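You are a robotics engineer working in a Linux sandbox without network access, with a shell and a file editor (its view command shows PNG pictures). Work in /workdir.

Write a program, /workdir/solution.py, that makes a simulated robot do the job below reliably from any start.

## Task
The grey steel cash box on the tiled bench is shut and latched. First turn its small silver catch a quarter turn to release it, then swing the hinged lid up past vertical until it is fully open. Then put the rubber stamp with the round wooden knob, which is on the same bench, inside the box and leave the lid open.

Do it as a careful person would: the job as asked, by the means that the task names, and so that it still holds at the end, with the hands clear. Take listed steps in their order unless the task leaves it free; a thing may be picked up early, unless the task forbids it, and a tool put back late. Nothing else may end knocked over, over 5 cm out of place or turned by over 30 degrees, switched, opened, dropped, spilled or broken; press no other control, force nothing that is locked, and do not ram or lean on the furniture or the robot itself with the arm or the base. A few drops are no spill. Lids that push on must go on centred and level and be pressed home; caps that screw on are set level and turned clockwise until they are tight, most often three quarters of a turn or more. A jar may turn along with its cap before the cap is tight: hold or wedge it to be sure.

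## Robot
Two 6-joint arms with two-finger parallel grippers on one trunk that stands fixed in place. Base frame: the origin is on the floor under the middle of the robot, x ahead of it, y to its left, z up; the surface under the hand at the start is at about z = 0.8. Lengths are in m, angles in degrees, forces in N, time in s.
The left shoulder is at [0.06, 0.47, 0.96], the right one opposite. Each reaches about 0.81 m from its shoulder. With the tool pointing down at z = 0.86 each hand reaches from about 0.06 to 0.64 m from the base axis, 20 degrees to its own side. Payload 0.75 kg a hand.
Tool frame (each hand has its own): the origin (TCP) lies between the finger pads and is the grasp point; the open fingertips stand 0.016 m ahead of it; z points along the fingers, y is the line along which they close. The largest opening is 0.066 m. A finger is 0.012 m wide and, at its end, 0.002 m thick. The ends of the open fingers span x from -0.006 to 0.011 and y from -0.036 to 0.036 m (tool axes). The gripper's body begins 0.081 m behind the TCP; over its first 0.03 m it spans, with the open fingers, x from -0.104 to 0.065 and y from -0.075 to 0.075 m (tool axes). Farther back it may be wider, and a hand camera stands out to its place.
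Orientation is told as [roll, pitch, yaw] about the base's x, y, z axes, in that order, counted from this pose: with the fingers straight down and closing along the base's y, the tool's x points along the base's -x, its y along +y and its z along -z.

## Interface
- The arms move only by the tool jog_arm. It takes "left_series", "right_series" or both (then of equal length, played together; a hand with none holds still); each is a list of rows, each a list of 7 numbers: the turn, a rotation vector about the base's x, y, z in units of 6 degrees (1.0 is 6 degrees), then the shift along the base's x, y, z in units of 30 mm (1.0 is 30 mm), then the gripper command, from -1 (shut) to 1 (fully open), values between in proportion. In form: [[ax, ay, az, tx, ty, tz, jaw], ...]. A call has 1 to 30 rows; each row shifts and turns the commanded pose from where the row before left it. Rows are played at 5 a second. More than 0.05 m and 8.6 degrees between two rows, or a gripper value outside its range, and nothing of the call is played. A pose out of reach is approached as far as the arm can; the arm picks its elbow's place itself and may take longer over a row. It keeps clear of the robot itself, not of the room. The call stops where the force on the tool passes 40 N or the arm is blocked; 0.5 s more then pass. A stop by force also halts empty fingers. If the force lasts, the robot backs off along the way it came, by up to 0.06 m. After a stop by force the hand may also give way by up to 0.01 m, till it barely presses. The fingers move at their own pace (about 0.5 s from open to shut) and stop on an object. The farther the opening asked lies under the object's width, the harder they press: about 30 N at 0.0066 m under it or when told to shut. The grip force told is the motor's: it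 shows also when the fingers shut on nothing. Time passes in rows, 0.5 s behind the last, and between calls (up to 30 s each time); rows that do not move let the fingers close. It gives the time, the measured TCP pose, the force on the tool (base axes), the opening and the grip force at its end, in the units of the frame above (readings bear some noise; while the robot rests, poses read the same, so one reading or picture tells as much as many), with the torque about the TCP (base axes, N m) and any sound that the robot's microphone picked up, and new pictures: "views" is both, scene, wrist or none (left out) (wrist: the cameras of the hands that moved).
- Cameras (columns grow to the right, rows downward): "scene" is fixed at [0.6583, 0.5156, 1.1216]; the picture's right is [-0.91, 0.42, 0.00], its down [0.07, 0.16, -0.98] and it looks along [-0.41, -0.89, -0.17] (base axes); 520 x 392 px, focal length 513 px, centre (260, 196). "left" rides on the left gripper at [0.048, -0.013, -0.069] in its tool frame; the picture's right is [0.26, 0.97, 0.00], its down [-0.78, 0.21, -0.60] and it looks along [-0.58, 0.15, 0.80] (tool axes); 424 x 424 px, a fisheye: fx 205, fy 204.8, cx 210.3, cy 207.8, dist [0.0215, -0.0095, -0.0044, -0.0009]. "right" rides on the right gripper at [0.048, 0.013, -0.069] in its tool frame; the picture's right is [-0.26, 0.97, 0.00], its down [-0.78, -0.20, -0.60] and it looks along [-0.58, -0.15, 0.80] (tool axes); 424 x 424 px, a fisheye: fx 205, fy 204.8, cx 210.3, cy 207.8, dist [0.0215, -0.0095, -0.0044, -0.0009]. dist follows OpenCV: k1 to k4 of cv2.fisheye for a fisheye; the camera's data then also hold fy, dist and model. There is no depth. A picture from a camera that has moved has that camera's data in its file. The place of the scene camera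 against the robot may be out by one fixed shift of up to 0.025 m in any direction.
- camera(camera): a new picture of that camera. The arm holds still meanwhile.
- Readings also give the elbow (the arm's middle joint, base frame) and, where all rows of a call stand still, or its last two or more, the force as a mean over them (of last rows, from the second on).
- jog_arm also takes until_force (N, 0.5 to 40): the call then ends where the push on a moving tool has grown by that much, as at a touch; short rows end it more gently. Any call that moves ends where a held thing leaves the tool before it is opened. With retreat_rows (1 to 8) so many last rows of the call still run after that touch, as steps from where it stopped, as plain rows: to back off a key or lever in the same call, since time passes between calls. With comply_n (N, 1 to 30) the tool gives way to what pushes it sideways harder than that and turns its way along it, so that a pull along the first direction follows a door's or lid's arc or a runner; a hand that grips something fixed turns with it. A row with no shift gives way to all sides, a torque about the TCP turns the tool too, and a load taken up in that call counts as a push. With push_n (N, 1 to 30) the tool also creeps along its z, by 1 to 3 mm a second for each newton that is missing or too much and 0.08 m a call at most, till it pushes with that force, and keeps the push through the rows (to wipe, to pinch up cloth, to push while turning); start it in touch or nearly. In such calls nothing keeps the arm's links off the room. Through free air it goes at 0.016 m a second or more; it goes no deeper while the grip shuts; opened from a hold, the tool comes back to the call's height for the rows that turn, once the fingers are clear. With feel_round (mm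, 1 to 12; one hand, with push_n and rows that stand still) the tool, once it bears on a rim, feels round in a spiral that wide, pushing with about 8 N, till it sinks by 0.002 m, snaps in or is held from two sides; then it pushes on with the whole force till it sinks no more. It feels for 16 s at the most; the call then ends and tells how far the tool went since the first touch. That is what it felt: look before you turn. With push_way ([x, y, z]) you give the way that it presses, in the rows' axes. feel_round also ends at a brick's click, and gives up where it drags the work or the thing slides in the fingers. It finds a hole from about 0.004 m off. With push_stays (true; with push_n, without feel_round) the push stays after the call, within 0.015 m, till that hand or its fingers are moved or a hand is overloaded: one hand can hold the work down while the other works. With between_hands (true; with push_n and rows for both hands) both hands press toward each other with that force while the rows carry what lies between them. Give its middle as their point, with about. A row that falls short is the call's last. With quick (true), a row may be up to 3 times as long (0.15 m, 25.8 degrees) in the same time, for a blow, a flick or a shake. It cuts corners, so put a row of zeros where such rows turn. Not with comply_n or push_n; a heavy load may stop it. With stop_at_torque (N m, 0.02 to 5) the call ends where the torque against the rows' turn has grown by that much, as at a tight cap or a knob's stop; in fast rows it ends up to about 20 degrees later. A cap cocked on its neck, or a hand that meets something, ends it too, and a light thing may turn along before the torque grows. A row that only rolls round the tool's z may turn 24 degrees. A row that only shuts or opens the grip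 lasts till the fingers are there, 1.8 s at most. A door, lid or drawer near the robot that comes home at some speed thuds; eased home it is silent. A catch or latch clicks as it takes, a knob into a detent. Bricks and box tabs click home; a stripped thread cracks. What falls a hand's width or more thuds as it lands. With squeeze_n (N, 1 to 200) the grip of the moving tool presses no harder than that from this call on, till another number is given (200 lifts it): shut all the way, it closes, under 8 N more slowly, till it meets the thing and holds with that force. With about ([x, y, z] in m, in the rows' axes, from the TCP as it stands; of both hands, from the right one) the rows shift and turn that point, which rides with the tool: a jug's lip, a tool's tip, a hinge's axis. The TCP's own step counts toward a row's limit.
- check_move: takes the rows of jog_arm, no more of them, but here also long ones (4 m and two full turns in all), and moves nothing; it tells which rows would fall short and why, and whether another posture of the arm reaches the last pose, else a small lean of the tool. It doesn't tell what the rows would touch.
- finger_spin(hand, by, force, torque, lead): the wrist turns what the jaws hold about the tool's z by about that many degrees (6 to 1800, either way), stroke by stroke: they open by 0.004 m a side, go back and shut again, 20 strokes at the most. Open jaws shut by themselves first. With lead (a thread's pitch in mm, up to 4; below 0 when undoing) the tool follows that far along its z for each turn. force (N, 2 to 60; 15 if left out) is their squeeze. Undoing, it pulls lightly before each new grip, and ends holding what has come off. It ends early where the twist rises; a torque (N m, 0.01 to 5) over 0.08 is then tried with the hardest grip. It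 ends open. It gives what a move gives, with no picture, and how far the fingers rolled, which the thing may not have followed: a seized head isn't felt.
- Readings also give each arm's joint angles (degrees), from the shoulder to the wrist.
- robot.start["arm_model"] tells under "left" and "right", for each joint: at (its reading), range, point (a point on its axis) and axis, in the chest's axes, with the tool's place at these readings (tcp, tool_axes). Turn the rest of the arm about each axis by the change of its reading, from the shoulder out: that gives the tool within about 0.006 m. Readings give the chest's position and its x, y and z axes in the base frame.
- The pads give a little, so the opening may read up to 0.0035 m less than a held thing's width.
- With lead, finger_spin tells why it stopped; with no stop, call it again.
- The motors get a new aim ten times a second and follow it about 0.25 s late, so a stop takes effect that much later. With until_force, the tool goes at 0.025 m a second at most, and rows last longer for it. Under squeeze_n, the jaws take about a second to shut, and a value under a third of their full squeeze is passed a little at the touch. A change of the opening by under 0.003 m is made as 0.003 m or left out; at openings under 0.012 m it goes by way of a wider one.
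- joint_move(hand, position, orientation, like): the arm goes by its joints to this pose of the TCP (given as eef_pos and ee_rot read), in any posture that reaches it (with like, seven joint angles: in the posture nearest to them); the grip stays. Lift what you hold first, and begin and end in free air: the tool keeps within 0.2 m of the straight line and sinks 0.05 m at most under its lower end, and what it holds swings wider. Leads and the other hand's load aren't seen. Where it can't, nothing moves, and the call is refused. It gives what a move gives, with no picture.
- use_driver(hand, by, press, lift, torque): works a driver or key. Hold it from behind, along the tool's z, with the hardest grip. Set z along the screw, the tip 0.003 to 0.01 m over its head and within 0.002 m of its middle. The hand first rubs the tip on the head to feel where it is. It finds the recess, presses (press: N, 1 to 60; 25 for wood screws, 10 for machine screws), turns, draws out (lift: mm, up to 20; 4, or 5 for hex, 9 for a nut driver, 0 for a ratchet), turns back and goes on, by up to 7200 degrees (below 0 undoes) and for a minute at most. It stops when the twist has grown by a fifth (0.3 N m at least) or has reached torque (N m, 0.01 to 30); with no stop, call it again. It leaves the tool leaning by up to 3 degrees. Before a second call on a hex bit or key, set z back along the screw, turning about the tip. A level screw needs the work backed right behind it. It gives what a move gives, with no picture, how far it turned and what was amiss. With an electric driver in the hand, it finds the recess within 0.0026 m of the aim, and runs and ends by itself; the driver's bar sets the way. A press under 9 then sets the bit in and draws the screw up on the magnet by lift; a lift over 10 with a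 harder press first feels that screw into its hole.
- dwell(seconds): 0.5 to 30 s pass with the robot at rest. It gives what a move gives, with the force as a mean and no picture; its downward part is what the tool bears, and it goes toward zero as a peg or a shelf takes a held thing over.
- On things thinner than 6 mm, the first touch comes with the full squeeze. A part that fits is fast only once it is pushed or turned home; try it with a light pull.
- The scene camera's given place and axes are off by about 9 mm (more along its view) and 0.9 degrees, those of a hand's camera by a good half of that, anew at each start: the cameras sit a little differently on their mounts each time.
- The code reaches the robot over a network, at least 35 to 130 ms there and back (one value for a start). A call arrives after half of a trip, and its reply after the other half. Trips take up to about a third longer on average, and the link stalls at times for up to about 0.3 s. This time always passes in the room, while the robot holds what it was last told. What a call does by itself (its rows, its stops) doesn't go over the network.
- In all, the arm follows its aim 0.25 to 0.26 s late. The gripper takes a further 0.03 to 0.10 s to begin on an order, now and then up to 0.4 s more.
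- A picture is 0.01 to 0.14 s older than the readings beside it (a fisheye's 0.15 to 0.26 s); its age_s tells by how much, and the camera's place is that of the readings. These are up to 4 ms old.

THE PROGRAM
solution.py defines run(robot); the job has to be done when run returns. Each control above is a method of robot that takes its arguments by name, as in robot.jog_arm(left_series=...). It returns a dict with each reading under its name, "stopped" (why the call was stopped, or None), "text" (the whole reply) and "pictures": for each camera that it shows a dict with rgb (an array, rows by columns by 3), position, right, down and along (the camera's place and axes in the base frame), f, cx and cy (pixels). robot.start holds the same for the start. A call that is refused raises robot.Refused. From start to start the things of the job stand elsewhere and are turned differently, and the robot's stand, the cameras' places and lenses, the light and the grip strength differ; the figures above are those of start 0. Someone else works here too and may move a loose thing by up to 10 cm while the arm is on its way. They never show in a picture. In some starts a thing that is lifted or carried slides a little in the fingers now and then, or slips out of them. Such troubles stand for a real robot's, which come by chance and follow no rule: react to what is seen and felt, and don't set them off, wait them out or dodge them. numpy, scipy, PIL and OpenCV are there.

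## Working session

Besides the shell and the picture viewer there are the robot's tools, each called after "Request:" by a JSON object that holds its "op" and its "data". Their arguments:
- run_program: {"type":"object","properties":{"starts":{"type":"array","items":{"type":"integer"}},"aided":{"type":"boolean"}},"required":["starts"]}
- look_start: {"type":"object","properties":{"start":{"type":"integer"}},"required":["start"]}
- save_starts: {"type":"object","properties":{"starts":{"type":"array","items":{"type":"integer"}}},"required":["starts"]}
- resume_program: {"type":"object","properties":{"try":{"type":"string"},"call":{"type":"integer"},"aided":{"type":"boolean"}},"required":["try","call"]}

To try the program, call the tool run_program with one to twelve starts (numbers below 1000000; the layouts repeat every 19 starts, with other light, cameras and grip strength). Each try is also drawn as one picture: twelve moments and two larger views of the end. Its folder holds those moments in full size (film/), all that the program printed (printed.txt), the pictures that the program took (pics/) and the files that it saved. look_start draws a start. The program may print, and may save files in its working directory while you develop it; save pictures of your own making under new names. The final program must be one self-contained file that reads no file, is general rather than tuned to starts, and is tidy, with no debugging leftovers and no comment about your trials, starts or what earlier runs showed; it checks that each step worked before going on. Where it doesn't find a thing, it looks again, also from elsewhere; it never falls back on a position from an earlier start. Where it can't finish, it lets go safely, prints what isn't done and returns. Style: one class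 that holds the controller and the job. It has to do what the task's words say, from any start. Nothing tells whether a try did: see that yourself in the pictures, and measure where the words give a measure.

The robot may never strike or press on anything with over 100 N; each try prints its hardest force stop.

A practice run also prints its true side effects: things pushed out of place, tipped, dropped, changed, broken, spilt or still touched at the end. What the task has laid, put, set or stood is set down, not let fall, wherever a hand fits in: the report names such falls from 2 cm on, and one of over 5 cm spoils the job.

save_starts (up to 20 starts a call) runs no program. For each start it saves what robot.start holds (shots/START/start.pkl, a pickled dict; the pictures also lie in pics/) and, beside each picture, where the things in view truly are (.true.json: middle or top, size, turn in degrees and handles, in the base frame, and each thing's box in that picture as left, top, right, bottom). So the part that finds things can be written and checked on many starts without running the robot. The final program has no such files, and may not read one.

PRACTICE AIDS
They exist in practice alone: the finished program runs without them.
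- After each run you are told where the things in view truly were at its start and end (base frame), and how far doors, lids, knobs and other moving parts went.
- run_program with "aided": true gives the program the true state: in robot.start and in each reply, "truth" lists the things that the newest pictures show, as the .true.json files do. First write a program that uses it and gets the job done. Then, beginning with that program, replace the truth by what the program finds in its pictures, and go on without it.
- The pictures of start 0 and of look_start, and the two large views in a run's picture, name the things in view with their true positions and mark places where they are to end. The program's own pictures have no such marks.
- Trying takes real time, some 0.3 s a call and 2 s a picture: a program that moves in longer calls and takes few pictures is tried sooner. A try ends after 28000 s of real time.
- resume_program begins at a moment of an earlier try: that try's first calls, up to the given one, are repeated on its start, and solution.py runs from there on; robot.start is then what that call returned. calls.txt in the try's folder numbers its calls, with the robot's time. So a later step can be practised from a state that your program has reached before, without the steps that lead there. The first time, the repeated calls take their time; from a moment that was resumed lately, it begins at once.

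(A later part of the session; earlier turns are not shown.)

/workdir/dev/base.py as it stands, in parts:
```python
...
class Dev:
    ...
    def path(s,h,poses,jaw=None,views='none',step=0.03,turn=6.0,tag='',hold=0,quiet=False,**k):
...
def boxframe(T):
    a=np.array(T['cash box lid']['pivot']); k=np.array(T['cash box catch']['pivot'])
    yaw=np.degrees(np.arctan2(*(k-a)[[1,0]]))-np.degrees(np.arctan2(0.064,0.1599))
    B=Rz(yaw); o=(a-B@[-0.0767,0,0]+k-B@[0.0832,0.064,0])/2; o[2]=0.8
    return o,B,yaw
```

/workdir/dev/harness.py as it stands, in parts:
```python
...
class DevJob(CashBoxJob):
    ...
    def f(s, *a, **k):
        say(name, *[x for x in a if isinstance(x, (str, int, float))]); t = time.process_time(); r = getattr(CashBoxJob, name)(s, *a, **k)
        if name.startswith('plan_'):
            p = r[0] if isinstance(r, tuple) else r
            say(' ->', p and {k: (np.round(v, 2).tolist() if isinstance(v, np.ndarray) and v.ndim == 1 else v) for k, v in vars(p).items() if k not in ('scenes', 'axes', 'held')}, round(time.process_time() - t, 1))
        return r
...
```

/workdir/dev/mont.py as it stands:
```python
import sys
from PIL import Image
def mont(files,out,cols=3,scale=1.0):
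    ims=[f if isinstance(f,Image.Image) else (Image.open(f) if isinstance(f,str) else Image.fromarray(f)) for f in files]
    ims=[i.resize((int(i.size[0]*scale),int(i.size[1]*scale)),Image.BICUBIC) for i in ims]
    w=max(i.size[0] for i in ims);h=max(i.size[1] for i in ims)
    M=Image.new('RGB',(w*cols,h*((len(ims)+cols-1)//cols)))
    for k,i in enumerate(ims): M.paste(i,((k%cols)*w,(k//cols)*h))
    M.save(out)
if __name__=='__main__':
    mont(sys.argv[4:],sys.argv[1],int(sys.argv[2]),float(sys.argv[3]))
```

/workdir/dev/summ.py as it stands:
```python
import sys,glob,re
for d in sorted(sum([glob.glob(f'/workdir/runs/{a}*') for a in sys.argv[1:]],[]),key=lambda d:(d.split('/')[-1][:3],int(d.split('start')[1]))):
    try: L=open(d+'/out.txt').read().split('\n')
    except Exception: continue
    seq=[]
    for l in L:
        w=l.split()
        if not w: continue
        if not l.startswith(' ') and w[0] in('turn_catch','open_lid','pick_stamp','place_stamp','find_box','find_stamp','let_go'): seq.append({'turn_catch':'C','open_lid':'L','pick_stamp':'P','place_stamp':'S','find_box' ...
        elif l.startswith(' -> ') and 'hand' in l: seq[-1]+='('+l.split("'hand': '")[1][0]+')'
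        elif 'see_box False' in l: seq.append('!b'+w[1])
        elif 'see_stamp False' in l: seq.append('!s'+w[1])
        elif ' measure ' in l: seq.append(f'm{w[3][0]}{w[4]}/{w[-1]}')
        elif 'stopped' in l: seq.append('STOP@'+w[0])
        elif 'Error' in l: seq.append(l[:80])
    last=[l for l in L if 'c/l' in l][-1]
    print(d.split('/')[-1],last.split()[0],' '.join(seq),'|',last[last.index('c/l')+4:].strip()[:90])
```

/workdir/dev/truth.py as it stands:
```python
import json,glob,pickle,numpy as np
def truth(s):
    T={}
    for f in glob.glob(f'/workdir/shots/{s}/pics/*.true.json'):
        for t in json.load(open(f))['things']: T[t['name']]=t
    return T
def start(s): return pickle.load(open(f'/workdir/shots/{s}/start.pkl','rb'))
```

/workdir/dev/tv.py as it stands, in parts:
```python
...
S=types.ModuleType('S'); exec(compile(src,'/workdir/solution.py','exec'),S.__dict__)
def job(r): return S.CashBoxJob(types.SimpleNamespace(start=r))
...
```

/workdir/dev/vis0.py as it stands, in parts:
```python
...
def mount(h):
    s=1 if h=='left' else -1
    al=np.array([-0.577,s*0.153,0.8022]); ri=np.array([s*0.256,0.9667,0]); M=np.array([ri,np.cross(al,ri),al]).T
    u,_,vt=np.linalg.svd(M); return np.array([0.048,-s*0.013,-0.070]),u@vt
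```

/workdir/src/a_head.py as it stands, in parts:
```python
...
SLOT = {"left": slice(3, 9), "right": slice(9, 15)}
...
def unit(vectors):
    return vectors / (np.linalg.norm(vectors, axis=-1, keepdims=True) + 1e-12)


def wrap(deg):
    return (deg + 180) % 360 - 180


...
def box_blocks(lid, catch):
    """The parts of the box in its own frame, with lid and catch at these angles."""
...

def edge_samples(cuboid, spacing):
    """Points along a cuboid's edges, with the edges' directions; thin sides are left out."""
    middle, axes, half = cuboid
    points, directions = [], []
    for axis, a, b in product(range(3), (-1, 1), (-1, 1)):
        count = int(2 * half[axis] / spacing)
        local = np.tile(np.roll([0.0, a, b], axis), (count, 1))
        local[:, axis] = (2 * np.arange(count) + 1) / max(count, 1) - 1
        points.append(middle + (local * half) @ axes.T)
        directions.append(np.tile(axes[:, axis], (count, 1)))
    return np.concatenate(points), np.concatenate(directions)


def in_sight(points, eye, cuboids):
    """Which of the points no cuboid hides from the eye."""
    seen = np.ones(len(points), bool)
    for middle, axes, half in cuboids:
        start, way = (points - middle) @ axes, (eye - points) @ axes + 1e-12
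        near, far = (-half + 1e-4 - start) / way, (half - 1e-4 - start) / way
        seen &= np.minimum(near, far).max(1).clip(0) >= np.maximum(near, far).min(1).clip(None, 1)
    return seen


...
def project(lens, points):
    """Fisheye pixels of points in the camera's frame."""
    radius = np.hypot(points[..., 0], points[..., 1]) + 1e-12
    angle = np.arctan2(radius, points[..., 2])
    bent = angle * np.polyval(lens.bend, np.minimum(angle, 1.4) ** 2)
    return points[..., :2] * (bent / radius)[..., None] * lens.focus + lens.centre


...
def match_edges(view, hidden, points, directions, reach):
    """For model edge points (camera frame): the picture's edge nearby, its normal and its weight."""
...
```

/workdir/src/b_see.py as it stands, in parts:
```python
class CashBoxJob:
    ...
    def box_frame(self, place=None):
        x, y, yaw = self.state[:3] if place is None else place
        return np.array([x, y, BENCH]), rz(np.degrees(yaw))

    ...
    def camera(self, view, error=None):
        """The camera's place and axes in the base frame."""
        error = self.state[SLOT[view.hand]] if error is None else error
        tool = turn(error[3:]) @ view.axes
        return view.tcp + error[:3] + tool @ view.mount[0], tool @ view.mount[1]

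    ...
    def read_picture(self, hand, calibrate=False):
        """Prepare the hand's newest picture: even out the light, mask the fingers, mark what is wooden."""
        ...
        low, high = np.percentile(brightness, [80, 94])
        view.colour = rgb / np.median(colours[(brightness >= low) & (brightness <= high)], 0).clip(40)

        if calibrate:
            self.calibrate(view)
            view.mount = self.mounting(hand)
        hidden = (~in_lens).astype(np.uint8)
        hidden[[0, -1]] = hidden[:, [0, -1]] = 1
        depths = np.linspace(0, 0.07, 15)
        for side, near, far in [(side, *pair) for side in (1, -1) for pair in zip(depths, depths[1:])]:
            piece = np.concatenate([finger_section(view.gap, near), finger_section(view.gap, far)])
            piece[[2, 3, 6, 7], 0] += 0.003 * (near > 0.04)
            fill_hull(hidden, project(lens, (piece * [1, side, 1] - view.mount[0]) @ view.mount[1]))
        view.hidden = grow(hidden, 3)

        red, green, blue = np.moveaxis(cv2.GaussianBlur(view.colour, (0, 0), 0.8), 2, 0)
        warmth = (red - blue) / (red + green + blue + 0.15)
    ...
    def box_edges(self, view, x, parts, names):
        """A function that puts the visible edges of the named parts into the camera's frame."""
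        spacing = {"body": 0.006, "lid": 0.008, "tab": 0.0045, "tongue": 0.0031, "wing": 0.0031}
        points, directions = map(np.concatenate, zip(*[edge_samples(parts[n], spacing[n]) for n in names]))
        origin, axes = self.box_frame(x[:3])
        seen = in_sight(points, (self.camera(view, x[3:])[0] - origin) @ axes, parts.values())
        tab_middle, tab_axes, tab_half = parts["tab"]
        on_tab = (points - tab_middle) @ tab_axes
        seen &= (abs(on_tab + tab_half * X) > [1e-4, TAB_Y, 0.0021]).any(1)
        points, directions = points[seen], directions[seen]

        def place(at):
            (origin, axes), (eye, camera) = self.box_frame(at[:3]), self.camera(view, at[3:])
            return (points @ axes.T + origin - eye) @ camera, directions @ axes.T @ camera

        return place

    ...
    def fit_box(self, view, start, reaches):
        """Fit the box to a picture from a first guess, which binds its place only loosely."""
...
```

```bash
cd /workdir; python dev/summ.py 013; grep -h -v '^    \|settle' runs/013_start2/out.txt | cut -c1-170 | head -40; echo; grep -n 'true\|see_box\|plan_\|->' runs/013_start5/out.txt | cut -c1-170 | head -50
```

```text
013_start1 187.7 fs fb C(l) fb C(l) mc81/90.0 L(l) ml100/100.0 P(r) S !b22 fb ml100/100.0 | [90.0, 100.0] [0.35, 0.012, 0.834] 92.0 0 st [0.356, 0.008, 0.841] 0
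013_start2 238.8 fs fb C(l) !b5 fb !b6 C(l) !b8 fb !b9 !b10 C(l) !b12 fb !b13 !b14 !b15 !b16 !b17 !b18 !b19 !b20 !b21 !b22     raise RuntimeError(f"the {name} was not found") RuntimeError: the cash box was not found | [-0.0, -0.0] [0.465, 0.027, 0.834] -142.0 0 st [0.419, -0.227, 0.839] 0
013_start3 199.3 fs fb C(r) fb C(l) mc81/90.0 L(l) !b11 fb L(l) ml100/100.0 P(l) S ml100/100.0 | [90.0, 100.0] [0.535, 0.124, 0.834] -173.0 0 st [0.539, 0.129, 0.841] 0
013_start4 229.9 fs fb C(r) mc78/90.0 C(r) mc78/90.0 C(r) mc75/90.0 C(r) STOP@153.7 mc75/88.5 C(r) STOP@182.7 mc78/90.0 C(r) STOP@213.2 mcNone/90.0 mc93/90.0 L     raise RuntimeError("the lid's tab is out of reach") RuntimeError: the lid's tab is out of reach | [90.0, -0.0] [0.437, 0.077, 0.834] -95.0 0 st [0.405, -0.255, 0.839] 0
013_start5 323.4 fs fb C(l) !b5 fb C(l) !b7 fb C(l) !b9 fb C(l) !b11 fb C(l) !b13 fb C(l) !b15 fb L(l) !b24 L(l) !b32 L(l) !b41 L(l) !b49 P     raise RuntimeError("the stamp is out of reach") RuntimeError: the stamp is out of reach | [0.0, -0.0] [0.479, 0.165, 0.834] -84.0 0 st [0.414, -0.281, 0.839] 0
013_start6 177.4 fs fb C(l) mc90/90.0 L(l) ml100/100.0 P(r) S ml100/100.0 | [90.0, 100.0] [0.512, 0.112, 0.834] 177.0 0 st [0.508, 0.06, 0.841] 0
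find_stamp
  # 3 see_stamp True [411.1, -223.6, 839.0] True 0.73 err [-7.9, 3.4, 0.0]
find_box
  # 4 see_box True lid 0 [0.79, 0.79, 99] [210.2, 36.7] -2 err [-259.5, 6.1] 140.1 arm [0.0, -0.0, -0.1] [0.7, -0.0, 0.0] 0.5
turn_catch 15
plan_catch
 -> {'hand': 'left', 'aim': [0.0, 0.0, -1.0], 'flip': 1} 0.1
  # 5 see_box False lid 0 [0.44, 0.45, 119] [210.2, 36.7] -2 arm [0.0, -0.0, -0.1] [0.6, -0.0, 0.0] 0.4
find_box left
  # 6 see_box False lid 0 [0.3, 0.32, 154] [210.2, 36.7] -2 arm [0.0, -0.0, -0.1] [0.6, -0.0, 0.0] 0.4
  # 7 see_box True lid 0 [0.62, 0.62, 214] [230.8, 26.0] 3 err [-238.9, -4.7] 145.1 arm [-4.5, -0.5, 0.4] [-2.9, 0.9, 3.8] 0.4
turn_catch 15
plan_catch
 -> {'hand': 'left', 'aim': [0.0, 0.0, -1.0], 'flip': 1} 0.1
  # 8 see_box False lid 0 [0.39, 0.39, 129] [230.8, 26.0] 3 arm [3.0, 0.4, 0.0] [0.5, -0.8, 3.4] 0.4
find_box left
  # 9 see_box False lid 0 [0.46, 0.48, 215] [230.8, 26.0] 3 arm [2.7, 0.3, 0.0] [0.4, -0.7, 3.0] 0.4
  # 10 see_box False lid 0 [0.48, 0.49, 170] [230.8, 26.0] 3 arm [-4.5, -0.5, 0.4] [-2.8, 0.9, 3.8] 0.4
  # 11 see_box True lid 0 [0.61, 0.63, 180] [245.8, 117.8] 1 err [-224.0, 87.2] 142.8 arm [2.4, 0.3, 0.4] [1.1, 4.8, 2.7] 0.4
turn_catch 20
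plan_catch
 -> {'hand': 'left', 'aim': [0.0, 0.0, -1.0], 'flip': -1} 0.1
  # 12 see_box False lid 0 [0.17, 0.25, 61] [245.8, 117.8] 1 arm [1.9, 0.2, 0.3] [0.9, 3.7, 2.1] 0.4
find_box left
  # 13 see_box False lid 0 [0.5, 0.51, 215] [245.8, 117.8] 1 arm [1.7, 0.2, 0.3] [0.8, 3.3, 1.9] 0.4
  # 14 see_box False lid 0 [0.43, 0.44, 156] [245.8, 117.8] 1 arm [-4.2, -0.4, 0.3] [-2.6, 0.8, 3.6] 0.4
  # 15 see_box False lid 0 [0.53, 0.54, 179] [245.8, 117.8] 1 arm [1.4, 0.2, 0.2] [0.6, 2.8, 1.6] 0.4
  # 16 see_box False lid 0 [0.38, 0.38, 168] [245.8, 117.8] 1 arm [-3.7, -0.4, 0.3] [-2.3, 0.8, 3.2] 0.4
  # 17 see_box False lid 0 [0.38, 0.55, 64] [245.8, 117.8] 1 arm [1.0, 0.1, 0.2] [0.5, 2.0, 1.1] 0.4
  # 18 see_box False lid 0 [0.35, 0.36, 141] [245.8, 117.8] 1 arm [-3.4, -0.4, 0.3] [-2.1, 0.7, 2.9] 0.4
  # 19 see_box False lid 0 [0.18, 0.3, 56] [245.8, 117.8] 1 arm [0.9, 0.1, 0.1] [0.4, 1.8, 1.0] 0.4
  # 20 see_box False lid 0 [0.32, 0.33, 96] [245.8, 117.8] 1 arm [-3.0, -0.3, 0.2] [-1.9, 0.6, 2.6] 0.4
  # 21 see_box False lid 0 [0.44, 0.46, 169] [245.8, 117.8] 1 arm [0.9, 0.1, 0.1] [0.4, 1.7, 0.9] 0.4
  # 22 see_box False lid 0 [0.58, 0.62, 102] [245.8, 117.8] 1 arm [0.8, 0.1, 0.1] [0.4, 1.6, 0.9] 0.4
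Traceback (most recent call last):
  File "solution.py", line 1253, in run
  File "solution.py", line 1175, in run
  File "solution.py", line 1244, in f
  File "solution.py", line 1056, in turn_catch
  File "solution.py", line 1244, in f

14:  # 4 see_box True lid 0 [0.87, 0.88, 214] [475.6, 113.7] -96 err [5.3, -3.9] -1.4 arm [-0.0, 0.0, 4.1] [-2.1, 0.5, 0.0] 0.4
16:plan_catch
17: -> {'hand': 'left', 'aim': [0.3, -0.28, -0.91], 'flip': -1} 0.2
23:  # 5 see_box False lid 0 [0.52, 0.96, 49] [475.6, 113.7] -96 arm [-0.0, 0.0, 3.2] [-1.7, 0.4, 0.0] 0.4
30:  # 6 see_box True lid 0 [0.77, 0.78, 214] [477.3, 119.1] -95 err [7.0, 1.5] -0.4 arm [-0.5, -0.6, 6.1] [-1.1, -0.2, 0.9] 0.4
32:plan_catch
33: -> {'hand': 'left', 'aim': [0.22, -0.34, -0.91], 'flip': -1} 0.2
38:  # 7 see_box False lid 0 [0.57, 0.95, 54] [477.3, 119.1] -95 arm [-0.4, -0.5, 5.2] [-1.0, -0.2, 0.8] 0.4
45:  # 8 see_box True lid 0 [0.73, 0.73, 214] [477.8, 121.2] -94 err [7.4, 3.6] -0.2 arm [-0.7, -1.1, 7.4] [-0.7, -0.3, 1.3] 0.4
47:plan_catch
48: -> {'hand': 'left', 'aim': [0.22, -0.34, -0.91], 'flip': -1} 0.2
53:  # 9 see_box False lid 0 [0.57, 0.95, 54] [477.8, 121.2] -94 arm [-0.6, -0.9, 6.3] [-0.6, -0.2, 1.1] 0.4
60:  # 10 see_box True lid 0 [0.71, 0.71, 214] [478.1, 122.6] -94 err [7.8, 5.0] -0.1 arm [-0.8, -1.5, 8.1] [-0.3, -0.3, 1.4] 0.4
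62:plan_catch
63: -> {'hand': 'left', 'aim': [0.22, -0.34, -0.91], 'flip': -1} 0.2
69:  # 11 see_box False lid 0 [0.56, 0.94, 54] [478.1, 122.6] -94 arm [-0.7, -1.3, 6.9] [-0.2, -0.3, 1.2] 0.4
76:  # 12 see_box True lid 0 [0.71, 0.71, 214] [478.5, 124.4] -94 err [8.1, 6.8] -0.0 arm [-1.0, -2.3, 8.8] [0.3, -0.5, 1.6] 0.4
78:plan_catch
79: -> {'hand': 'left', 'aim': [0.22, -0.34, -0.91], 'flip': -1} 0.2
84:  # 13 see_box False lid 0 [0.55, 0.89, 56] [478.5, 124.4] -94 arm [-0.9, -2.0, 7.5] [0.3, -0.4, 1.3] 0.4
91:  # 14 see_box True lid 0 [0.7, 0.7, 215] [477.9, 122.8] -94 err [7.5, 5.2] -0.2 arm [-0.3, -0.1, 8.5] [-0.6, -0.3, 1.1] 0.4
93:plan_catch
94: -> {'hand': 'left', 'aim': [0.22, -0.34, -0.91], 'flip': -1} 0.2
100:  # 15 see_box False lid 0 [0.56, 0.94, 54] [477.9, 122.8] -94 arm [-0.3, -0.1, 7.2] [-0.5, -0.3, 0.9] 0.4
107:  # 16 see_box True lid 0 [0.72, 0.72, 214] [478.0, 124.1] -94 err [7.7, 6.5] -0.1 arm [-0.6, -1.5, 9.0] [0.1, -0.3, 1.4] 0.4
109:plan_lid
110: -> {'hand': 'left', 'flip': -1, 'first': [50, 40], 'last': [55, 20]} 0.3
117:  # 17 see_box True lid 0 [0.76, 0.79, 138] [475.7, 117.9] -96 err [5.9, 1.5] -2.2 arm [0.8, 4.5, -2.2] [-2.1, 1.2, -1.1] 0.5
121:  # 18 see_box True lid 0 [0.79, 0.79, 148] [475.8, 118.0] -96 err [6.0, 1.5] -2.1 arm [0.9, 4.6, -2.2] [-2.0, 1.2, -1.2] 0.5
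125:  # 19 see_box True lid 0 [0.83, 0.83, 134] [475.7, 118.3] -96 err [5.9, 1.9] -1.8 arm [1.5, 4.5, -2.2] [-2.0, 1.0, -0.8] 0.0
147:  # 24 see_box False lid 100 [0.55, 0.55, 308] [475.7, 118.3] -96 arm [1.1, 3.3, -1.6] [-1.5, 0.7, -0.6] 0.5
148:  # 24 see_box True lid 0 [0.66, 0.67, 214] [482.3, 119.7] -91 err [5.8, -8.9] -2.5 arm [0.7, 3.2, -0.6] [-3.8, -0.2, -1.8] 0.4
150:plan_lid
151: -> {'hand': 'left', 'flip': -1, 'first': [50, 50], 'last': [55, 30]} 0.2
157:  # 25 see_box True lid 0 [0.75, 0.76, 136] [482.5, 124.5] -91 err [6.1, -4.1] -2.5 arm [0.6, -0.3, -2.8] [-1.9, 1.4, -1.4] 0.4
161:  # 26 see_box True lid 0 [0.8, 0.8, 134] [482.1, 124.6] -91 err [5.7, -4.0] -2.3 arm [1.0, -0.3, -2.9] [-1.9, 1.3, -1.1] 0.4
165:  # 27 see_box True lid 0 [0.76, 0.76, 126] [481.8, 125.1] -91 err [5.3, -3.5] -1.9 arm [1.3, -0.4, -2.9] [-1.9, 1.3, -0.6] 0.5
187:  # 32 see_box False lid 100 [0.59, 0.62, 305] [481.8, 125.1] -91 arm [0.9, -0.3, -2.1] [-1.4, 0.9, -0.4] 0.5
188:  # 32 see_box True lid 0 [0.7, 0.71, 215] [485.7, 131.1] -89 err [7.3, -13.2] -1.8 arm [0.7, -0.5, -1.0] [-4.1, -0.5, -1.2] 0.4
190:plan_lid
191: -> {'hand': 'left', 'flip': -1, 'first': [50, 50], 'last': [55, 20]} 0.3
197:  # 33 see_box True lid 0 [0.6, 0.6, 139] [488.3, 138.5] -88 err [10.0, -5.8] -0.9 arm [0.1, -2.8, -3.0] [-2.2, 0.1, -0.8] 0.4
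201:  # 34 see_box True lid 0 [0.79, 0.8, 136] [483.9, 138.0] -89 err [5.5, -6.3] -1.5 arm [1.5, -2.9, -3.1] [-2.0, 1.0, -0.6] 0.4
205:  # 35 see_box True lid 0 [0.77, 0.77, 137] [483.5, 138.0] -89 err [5.2, -6.3] -1.3 arm [1.7, -2.7, -2.9] [-1.9, 1.1, -0.4] 0.4
209:  # 36 see_box True lid 0 [0.77, 0.77, 126] [482.9, 138.6] -88 err [4.6, -5.7] -0.7 arm [2.0, -2.9, -3.0] [-1.9, 1.1, 0.3] 0.4
231:  # 41 see_box False lid 100 [0.54, 0.6, 306] [482.9, 138.6] -88 arm [1.5, -2.1, -2.2] [-1.4, 0.8, 0.2] 0.4
232:  # 41 see_box True lid 0 [0.73, 0.74, 215] [470.4, 148.2] -85 err [-8.5, -12.1] 1.0 arm [2.0, -2.4, -2.2] [-4.1, 1.9, 0.1] 0.4
234:plan_lid
235: -> {'hand': 'left', 'flip': -1, 'first': [45, 50], 'last': [55, 20]} 0.3
241:  # 42 see_box True lid 0 [0.79, 0.79, 131] [475.9, 156.2] -84 err [-3.0, -4.1] 1.8 arm [-0.1, -3.7, -3.1] [-2.0, 1.2, 2.8] 0.4
```

```bash
cd /workdir; sed -n '/^open_lid/,$p' runs/013_start4/out.txt | cut -c1-200 | head -75
```

```text
open_lid
plan_lid
 -> None 0.2
Traceback (most recent call last):
  File "solution.py", line 1253, in run
    try: DevJob(Proxy(robot)).run()
         ~~~~~~~~~~~~~~~~~~~~~~~~^^
  File "solution.py", line 1178, in run
    self.open_lid()
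    ~~~~~~~~~~~~~^^
  File "solution.py", line 1244, in f
    say(name, *[x for x in a if isinstance(x, (str, int, float))]); t = time.process_time(); r = getattr(CashBoxJob, name)(s, *a, **k)
                                                                                                 ~~~~~~~~~~~~~~~~~~~~~~~~~^^^^^^^^^^^^
  File "solution.py", line 1086, in open_lid
    raise RuntimeError("the lid's tab is out of reach")
RuntimeError: the lid's tab is out of reach
```

```bash
cd /workdir; cat >> dev/tv.py <<'E'
_L={}
def log(d):
    d=glob.glob(f'/workdir/runs/{d}')[0]
    if d not in _L:
        _L.clear(); _L[d]=pickle.load(open(d+'/log.pkl','rb'))
    return _L[d]
def at(d,n):
    L=log(d); r=L[n]; J=job(L[0]); J.now=r
    for k,v in r['snap'].items(): setattr(J,k,v.copy() if hasattr(v,'copy') else v)
    J.random=np.random.default_rng(n); return J,J.read_picture(r['hand']),r['T']
def truefit(J,v,T):
    o,B,yaw=boxframe(T); J.lid=T['cash box lid']['now']; J.catch=T['cash box catch']['now']
    if abs(J.lid)<1: J.lid=0
    e=J.state[S.SLOT[v.hand]]; sl=S.SLOT[v.hand]
    xs=[np.r_[o[:2],np.radians(yaw),e]]+[np.r_[o[:2],np.radians(yaw),e]+np.r_[0,0,0,J.random.normal(0,S.POSE_SPREAD)*.7] for _ in range(5)]
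    if J.box_known and np.linalg.norm(J.state[:2]-o[:2])<0.025: xs.append(J.state[np.r_[0:3,sl]])
    return max([J.fit_box(v,x,r) for x in xs for r in ((14,10,7,4),(5,))],key=lambda f:f.score)
def show(J,v,x,names=None,scale=2.0,crop=None,plain=False):
    im=cv2.resize((np.clip(v.colour*200,0,255)).astype(np.uint8),None,fx=scale,fy=scale,interpolation=cv2.INTER_CUBIC)
    parts=S.box_blocks(J.lid,J.catch); names=names or [n for n in parts if n!='bracket']
    P,D=J.box_edges(v,x,parts,names)(x); uv=S.project(v.lens,P); m=S.match_edges(v,v.hidden_from_box,P,D,3); hit=m.weight*np.exp(-(m.miss/1.5)**4)
    if not plain:
        for u,h,sn in zip((uv+.5)*scale-.5,hit,m.seen): cv2.circle(im,tuple(np.round(u*16).clip(-1e5,1e5).astype(int).tolist()),14,(0,0,255) if not sn else (0,255,0) if h>.5 else (255,0,0),-1,cv2.LINE_AA,4)
    if crop:
        c=((np.median(uv,0)+.5)*scale).astype(int); im=cv2.getRectSubPix(im,(crop,crop),tuple(map(float,c)))
    return im
E
cat > /tmp/a.py <<'E'
import sys; sys.path.insert(0,'dev')
from tv import *
ims=[]
for d,n in (('013_start2',4),('012_start0',4),('013_start5',12),('012_start0',20),('012_start0',25),('013_start5',7)):
    J,v,T=at(d,n); f=truefit(J,v,T); print(d,n,round(f.score,2),f.count); ims.append(show(J,v,f.x,scale=1.3))
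mont(ims,'pics/a.png',3,1)
E
python /tmp/a.py
```

```text
013_start2 4 0.86 168
012_start0 4 0.87 224
013_start5 12 0.71 214
012_start0 20 0.75 313
012_start0 25 0.65 177
013_start5 7 0.57 54
```

View /workdir/pics/a.png

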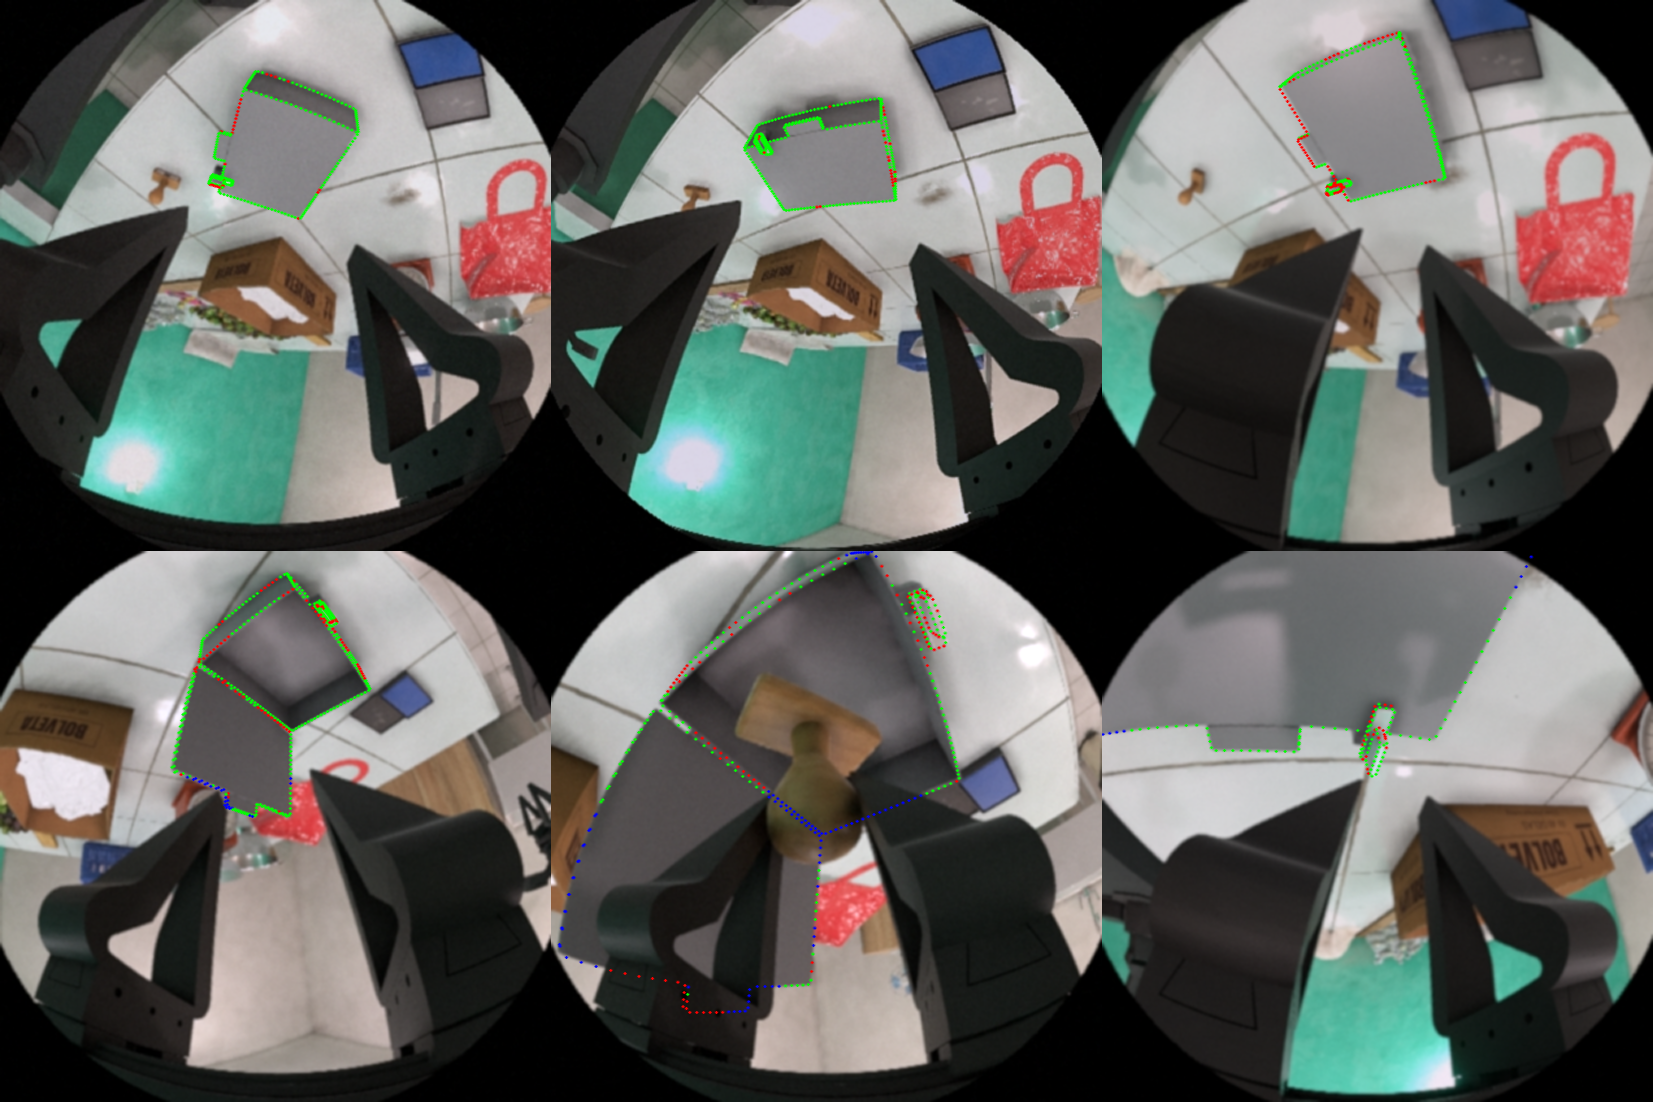

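```bash
cd /workdir; cat > /tmp/a.py <<'E'
import sys; sys.path.insert(0,'dev')
from tv import *
a=[];b=[]
for d,n in (('012_start0',8),('012_start0',9),('012_start0',11),('012_start0',13),('012_start0',15)):
    J,v,T=at(d,n); f=truefit(J,v,T); print(d,n,round(f.score,2),f.count)
    a.append(show(J,v,f.x,['tongue','wing'],scale=3.6,crop=300)); b.append(show(J,v,f.x,['tongue','wing'],scale=3.6,crop=300,plain=True))
mont(a+b,'pics/a.png',5,1)
E
python /tmp/a.py
```

```text
012_start0 8 0.73 151
012_start0 9 0.84 179
012_start0 11 0.84 117
012_start0 13 0.76 124
012_start0 15 0.84 99
```

View /workdir/pics/a.png

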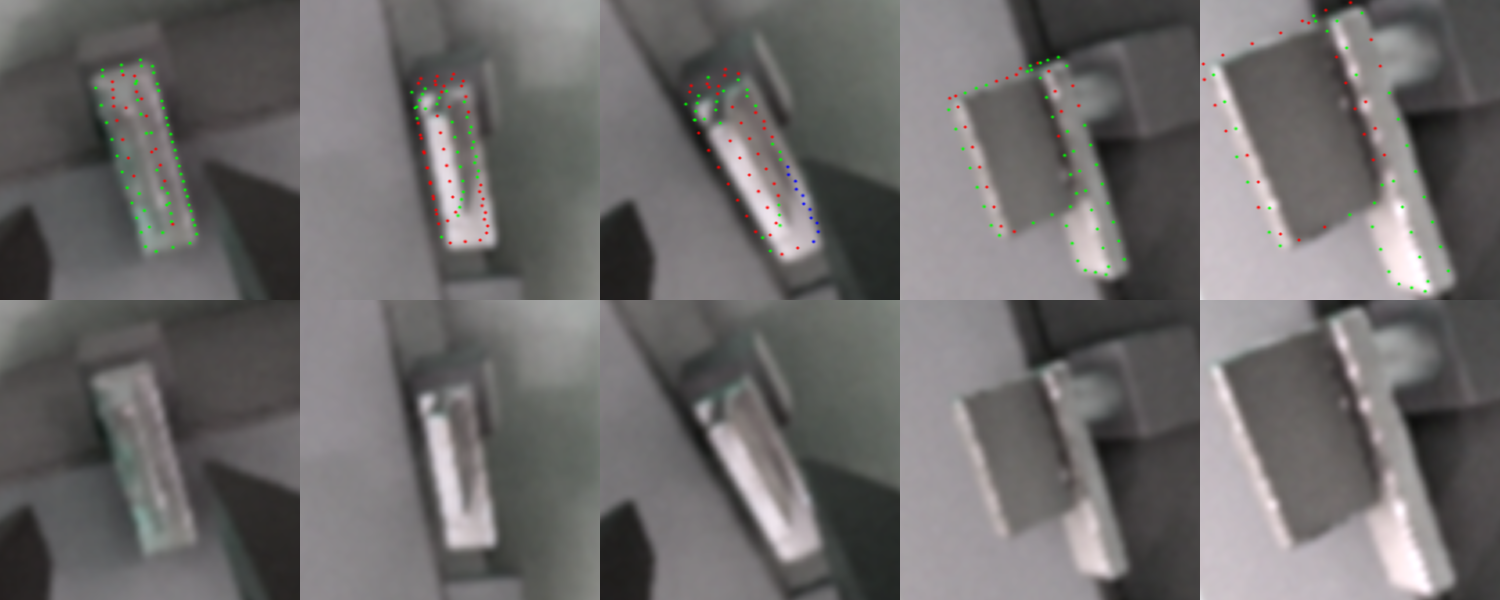

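```bash
cd /workdir; python - <<'E'
p='src/a_head.py'; s=open(p).read()
old=s[s.index("def edge_samples(cuboid, spacing):"):s.index("def in_sight(")]
new='''def edge_samples(cuboid, spacing, eye):
    """Points along a cuboid's edges, with the edges' directions, less the creases that blur into its outline."""
    middle, axes, half = cuboid
    points, directions = [], []
    for axis, a, b in product(range(3), (-1, 1), (-1, 1)):
        count, sides = int(2 * half[axis] / spacing), np.roll([0.0, a, b], axis)
        local = (sides + np.outer((2 * np.arange(count) + 1) / max(count, 1) - 1, np.eye(3)[axis])) * half
        sight = (eye - middle) @ axes - local
        face_widths = 2 * np.delete(half, axis)[::-1] * unit(np.delete(sight * sides, axis, 1))
        narrower = face_widths.min(1) / np.linalg.norm(sight, axis=1)
        local = local[(narrower < 0) | (narrower > 0.025)]
        points.append(middle + local @ axes.T)
        directions.append(np.tile(axes[:, axis], (len(local), 1)))
    return np.concatenate(points), np.concatenate(directions)


'''
s=s.replace(old,new); open(p,'w').write(s)
p='src/b_see.py'; s=open(p).read()
s=s.replace('''        points, directions = map(np.concatenate, zip(*[edge_samples(parts[n], spacing[n]) for n in names]))
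        origin, axes = self.box_frame(x[:3])
        seen = in_sight(points, (self.camera(view, x[3:])[0] - origin) @ axes, parts.values())
''','''        origin, axes = self.box_frame(x[:3])
        eye = (self.camera(view, x[3:])[0] - origin) @ axes
        points, directions = map(np.concatenate, zip(*[edge_samples(parts[n], spacing[n], eye) for n in names]))
        seen = in_sight(points, eye, parts.values())
''')
s=s.replace("depths = np.linspace(0, 0.07, 15)","depths = np.linspace(0, 0.09, 19)")
open(p,'w').write(s)
E
cat > dev/t6.py <<'E'
from tv import *
import multiprocessing as mp
def one(d):
    d=d.split('/')[-1]; out=[]
    for n,r in enumerate(log(d)):
        if 'snap' not in r or not any(a[0]=='box' for a in r.get('asked',[])): continue
        J,v,T=at(d,n)
        if 'cash box lid' not in T: continue
        f=truefit(J,v,T); o,B,yaw=boxframe(T); eye=J.camera(v)[0]; dist=np.linalg.norm(eye-o-[0,0,.06])
        out.append((d,n,J.lid>0,dist,f.share,f.count,*((f.x[:2]-o[:2])*1000),S.wrap(np.degrees(f.x[2])-yaw),f.x[5]*1000))
    return out
if __name__=='__main__':
    ds=sorted(sum([glob.glob(f'/workdir/runs/{a}*') for a in sys.argv[1:]],[]))
    R=sum(mp.Pool(2).map(one,ds),[]); A=np.array([r[2:] for r in R],float)
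    for op in (0,1):
        for lo,hi in ((0,.27),(.27,1)):
            m=(A[:,0]==op)&(A[:,1]>lo)&(A[:,1]<=hi)
            if m.any(): print('open',op,'dist',lo,hi,m.sum(),'share',np.percentile(A[m,2],[0,10,50,90]).round(2),'count',np.percentile(A[m,3],[0,10,50]),'z',np.percentile(A[m,7],[5,50,95]).round(1),'yaw sd',A[m,6].std().round(1))
    for r in sorted(R,key=lambda r:r[4])[:10]: print(r[0],r[1],np.round(r[2:],2))
E
python dev/t6.py 012 013
```

```text
open 0 dist 0 0.27 73 share [0.51 0.73 0.83 0.91] count [ 49.   60.2 117. ] z [-3.2 -0.3  5.2] yaw sd 1.3
open 0 dist 0.27 1 38 share [0.63 0.66 0.85 0.92] count [ 76.  151.7 163. ] z [-2.   0.4  6.8] yaw sd 1.6
open 1 dist 0 0.27 10 share [0.64 0.71 0.75 0.89] count [69.  76.2 96. ] z [-4.8  2.8  3.7] yaw sd 0.8
open 1 dist 0.27 1 10 share [0.7  0.72 0.76 0.84] count [150.  174.3 238. ] z [-2.3  3.5  4.7] yaw sd 1.4
013_start3 11 [  0.     0.21   0.51 128.     0.27   4.37   0.22  -3.25]
013_start2 5 [ 0.    0.21  0.52 56.   -6.4  -2.33 -3.39  1.38]
013_start3 13 [  0.     0.21   0.61 122.     1.24 -13.94  -2.16   2.54]
013_start5 16 [  0.     0.35   0.63 154.    -6.32   0.83   2.48   7.2 ]
013_start5 12 [  0.     0.35   0.63 153.     6.8    4.34  -0.7    8.1 ]
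013_start5 24 [  0.     0.37   0.64 153.     1.72   4.76  -1.45  -1.25]
013_start1 22 [ 1.    0.15  0.64 77.    6.85 -0.49  0.52  2.93]
013_start5 8 [ 0.00e+00  3.50e-01  6.60e-01  1.54e+02  1.03e+00  2.17e+00 -4.00e-02
  4.80e+00]
013_start6 6 [  0.     0.21   0.66 120.     5.1    3.75  -0.55   0.75]
013_start5 32 [  0.     0.37   0.67 153.     2.72   5.07  -1.32  -1.57]
```

```bash
cd /workdir; cat > dev/v.py <<'E'
from tv import *
ims=[]; sc=float(sys.argv[1])
for a in sys.argv[2:]:
    d,n=a.split(':'); J,v,T=at(d,int(n)); f=truefit(J,v,T); print(a,round(f.share,2),f.count,(f.x[3:6]*1000).round(1),np.degrees(f.x[6:]).round(1),(J.mount[v.hand][0][:3]*1000).round(1),np.degrees(J.mount[v.hand][0][3:]).round(1)); ims.append(show(J,v,f.x,['body','tab']+['lid']*bool(J.lid),scale=sc,crop=min(520,int(424*sc))))
mont(ims,'/workdir/pics/a.png',3,1)
E
python dev/v.py 1.7 013_start3:11 013_start3:13 013_start5:16 013_start5:24 013_start6:6 013_start1:22
```

```text
013_start3:11 0.51 128 [-0.5  0.1 -3.2] [ 0.2  2.3 -0.1] [ 3.6 -1.8 -1.1] [ 0.2  0.2 -0.2]
013_start3:13 0.61 122 [-0.8 -0.3  2.5] [ 2.   4.6 -0.2] [ 3.6 -1.8 -1.1] [ 0.2  0.2 -0.2]
013_start5:16 0.63 154 [ 0.  -0.1  7.2] [-1.5  1.7  0.8] [ 2.8 -5.7  1.9] [ 0.3  0.5 -0.1]
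013_start5:24 0.64 153 [ 1.1  3.1 -1.2] [-2.   0.2 -0.8] [ 2.8 -5.7  1.9] [ 0.3  0.5 -0.1]
013_start6:6 0.66 120 [ 0.2 -0.5  0.8] [-1.3 -2.4  0.3] [ 5.5 -0.6 -2.4] [-0.4  0.2 -0.1]
013_start1:22 0.64 77 [-0.9 -2.5  2.9] [-0.6 -0.8 -0.6] [-7.7  0.1  9.7] [-0.2 -0.  -0.1]
```

View /workdir/pics/a.png

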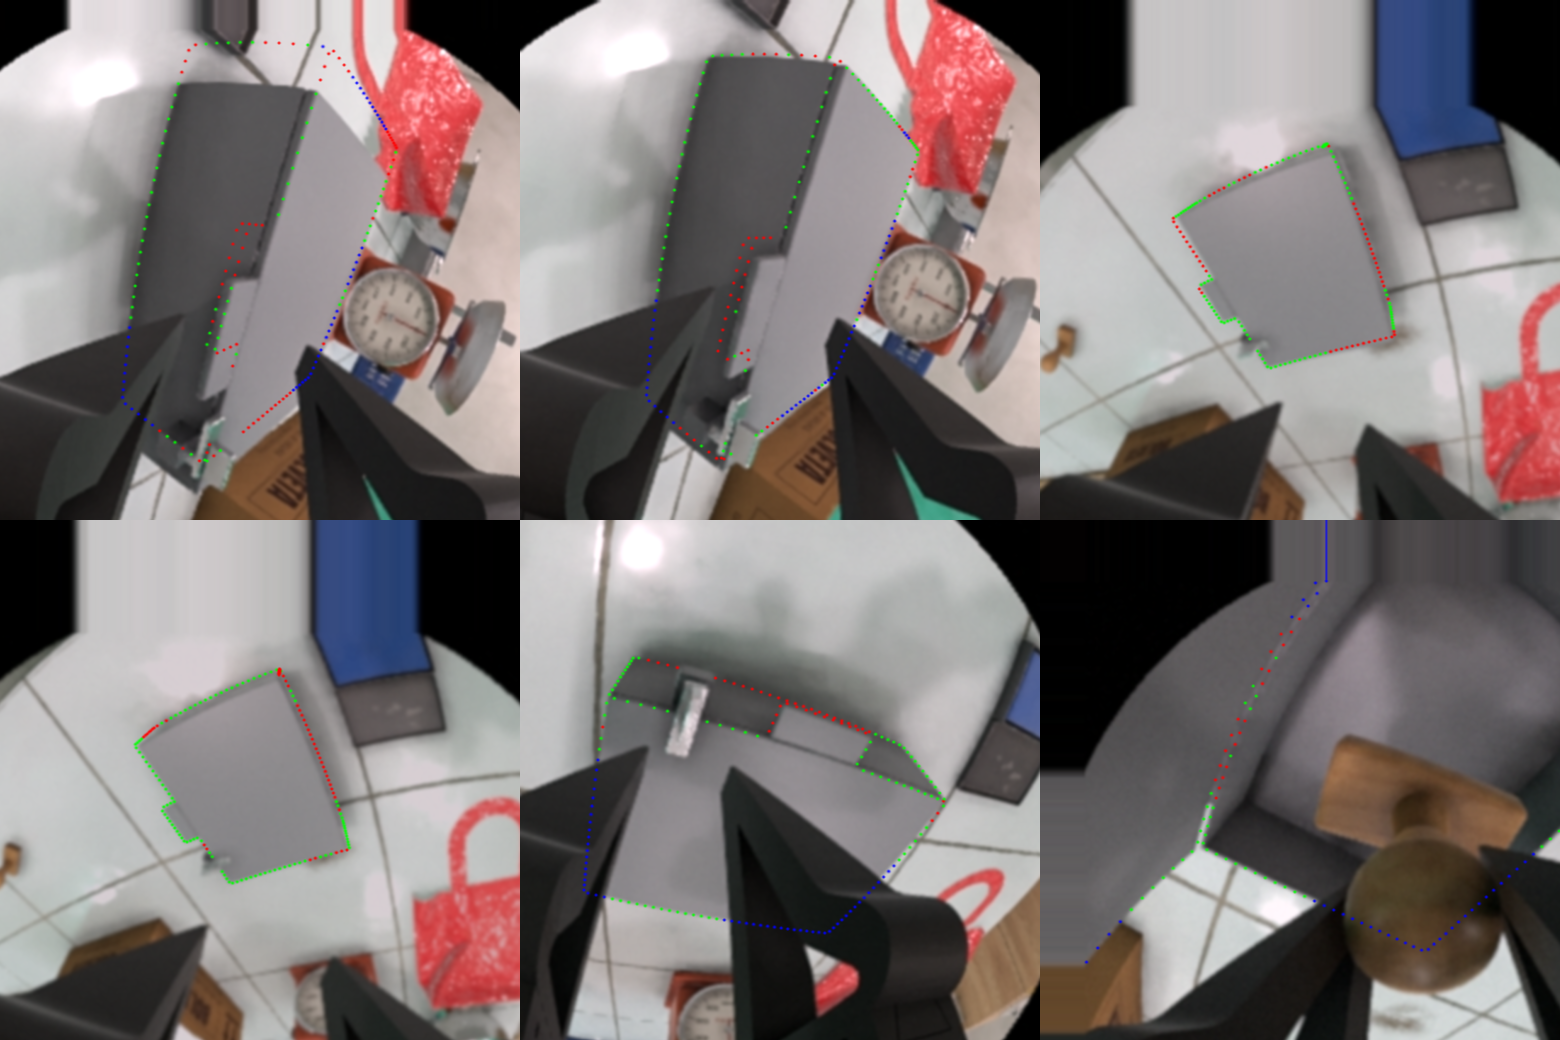

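```bash
cd /workdir; cat > dev/t7.py <<'E'
from tv import *
import multiprocessing as mp
from itertools import product
def variant(mode):
    def edge_samples(cuboid, spacing, eye):
        middle, axes, half = cuboid; points, directions = [], []
        for axis, a, b in product(range(3), (-1, 1), (-1, 1)):
            count, sides = int(2 * half[axis] / spacing), np.roll([0.0, a, b], axis)
            isbody=half[2]>0.02; bottom=isbody and sides[2]<0
            if bottom and mode in 'CE': count=count//3
            if bottom and mode in 'DF': continue
            local = (sides + np.outer((2 * np.arange(count) + 1) / max(count, 1) - 1, np.eye(3)[axis])) * half
            sight = (eye - middle) @ axes - local
            w = 2 * np.delete(half, axis)[::-1] * S.unit(np.delete(sight * sides, axis, 1))/np.linalg.norm(sight, axis=1,keepdims=True)
            if mode=='A' or (mode in 'EF' and not isbody): keep=(w.min(1)<0)|(w.min(1)>.025)
            elif mode=='0': keep=np.ones(len(w),bool)
            else: keep=(w.min(1)>0)|(w.max(1)>.03)
            local = local[keep]
            points.append(middle + local @ axes.T); directions.append(np.tile(axes[:, axis], (len(local), 1)))
        return np.concatenate(points), np.concatenate(directions)
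    S.edge_samples=edge_samples
def rel(J,v,x):
    o,B=J.box_frame(x[:3]); e,C=J.camera(v,x[3:]); return (o+np.array([[.09,0,.065],[.083,.064,.07]])@B.T-e)@C
def one(a):
    d,mode=a; variant(mode); d=d.split('/')[-1]; out=[]
    for n,r in enumerate(log(d)):
        if 'snap' not in r or not any(a[0]=='box' for a in r.get('asked',[])) or (d[-1] in '25' and n%3): continue
        J,v,T=at(d,n)
        if 'cash box lid' not in T: continue
        f=truefit(J,v,T); o,B,yaw=boxframe(T); fits=[f]
        for k in range(24):
            x=f.x+np.r_[J.random.normal(0,.008*(1+k%4),2),J.random.normal(0,.05),J.random.normal(0,S.POSE_SPREAD)*.3]; g=J.fit_box(v,x,(12,8,5)); fits.append(g)
            if g.share>f.share and np.linalg.norm(g.x[:2]-o[:2])<.03: f=g
        far=[g.share for g in fits if np.linalg.norm(rel(J,v,g.x)-rel(J,v,f.x),axis=1).max()>.008 and g.count>30]
        near=[rel(J,v,g.x)-rel(J,v,f.x) for g in fits if g.share>f.share-.04]
        out.append((d,n,J.lid>0,np.linalg.norm(J.camera(v)[0]-o-[0,0,.06]),f.share,max(far,default=0),f.x[5]*1000,np.abs(near).max()*1000,len(near)/25))
    return out
if __name__=='__main__':
  ds=sorted(sum([glob.glob(f'/workdir/runs/{a}*') for a in sys.argv[2:]],[]))
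  for mode in sys.argv[1]:
    R=sum(mp.Pool(2).map(one,[(d,mode) for d in ds]),[]); A=np.array([r[2:] for r in R],float)
    for op,lo,hi in ((0,0,.27),(0,.27,1),(1,0,1)):
        m=(A[:,0]==op)&(A[:,1]>lo)&(A[:,1]<=hi)
        print(mode,op,lo,m.sum(),'true',np.percentile(A[m,2],[0,10,50]).round(2),'false',np.percentile(A[m,3],[50,90,100]).round(2),'z',np.percentile(A[m,4],[5,50,95]).round(1),'spread',np.percentile(A[m,5],[50,90]).round(1),'conv',A[m,6].mean().round(2),flush=True)
E
time python dev/t7.py 0ABCDEF 012 013
```

```text
0 0 0 59 true [0.7  0.76 0.84] false [0.5  0.61 0.69] z [-4.6 -0.3  2.4] spread [0.1 0.5] conv 0.29
0 0 0.27 19 true [0.67 0.75 0.87] false [0.61 0.68 0.74] z [-2.3  0.5  5.2] spread [0.2 2.4] conv 0.42
0 1 0 20 true [0.64 0.73 0.77] false [0.59 0.68 0.72] z [-4.8  2.9  4.5] spread [1.2 4.5] conv 0.34
A 0 0 59 true [0.67 0.74 0.84] false [0.51 0.62 0.69] z [-4.7 -0.3  2.4] spread [0.1 0.6] conv 0.3
A 0 0.27 19 true [0.65 0.74 0.88] false [0.59 0.69 0.76] z [-2.3  0.2  5. ] spread [0.4 2.3] conv 0.44
A 1 0 20 true [0.64 0.72 0.76] false [0.56 0.65 0.67] z [-4.9  3.   4.8] spread [1.7 3.3] conv 0.33
B 0 0 59 true [0.76 0.81 0.87] false [0.5  0.65 0.71] z [-4.5 -0.3  2.4] spread [0.  0.3] conv 0.3
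B 0 0.27 19 true [0.81 0.83 0.89] false [0.61 0.73 0.78] z [-2.1 -0.4  3.8] spread [0.2 1. ] conv 0.44
B 1 0 20 true [0.64 0.72 0.79] false [0.56 0.65 0.74] z [-4.8  2.8  3.7] spread [0.9 3.2] conv 0.32
C 0 0 59 true [0.79 0.84 0.9 ] false [0.52 0.63 0.78] z [-4.6 -0.3  2.4] spread [0.  0.3] conv 0.3
C 0 0.27 19 true [0.83 0.85 0.9 ] false [0.61 0.69 0.76] z [-2.  -0.4  3.8] spread [0.2 1.2] conv 0.46
C 1 0 20 true [0.64 0.72 0.8 ] false [0.58 0.65 0.74] z [-4.8  2.8  3.7] spread [0.9 3.1] conv 0.34
D 0 0 59 true [0.8  0.85 0.93] false [0.53 0.66 0.84] z [-4.6 -0.3  2.5] spread [0.  0.3] conv 0.3
D 0 0.27 19 true [0.83 0.86 0.9 ] false [0.61 0.73 0.74] z [-1.7 -0.1  3.8] spread [0.2 1. ] conv 0.47
D 1 0 20 true [0.64 0.72 0.8 ] false [0.6  0.68 0.74] z [-4.8  2.8  3.7] spread [0.8 3.1] conv 0.34
E 0 0 59 true [0.74 0.78 0.85] false [0.53 0.61 0.69] z [-4.7 -0.3  2.4] spread [0.1 0.6] conv 0.3
E 0 0.27 19 true [0.84 0.85 0.89] false [0.6  0.72 0.75] z [-2.1 -0.4  4.1] spread [0.2 1.1] conv 0.47
E 1 0 20 true [0.64 0.72 0.81] false [0.56 0.66 0.72] z [-4.9  2.9  4.4] spread [0.8 3.9] conv 0.34
F 0 0 59 true [0.62 0.79 0.85] false [0.53 0.63 0.69] z [-3.3 -0.3  2.8] spread [0.1 0.6] conv 0.29
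F 0 0.27 19 true [0.84 0.85 0.89] false [0.6  0.72 0.79] z [-1.8 -0.4  4.1] spread [0.2 1.1] conv 0.47
F 1 0 20 true [0.64 0.72 0.81] false [0.59 0.66 0.72] z [-4.9  2.9  4.4] spread [0.7 3.9] conv 0.33
real	2m47.103s
user	5m1.403s
sys	0m1.588s
```

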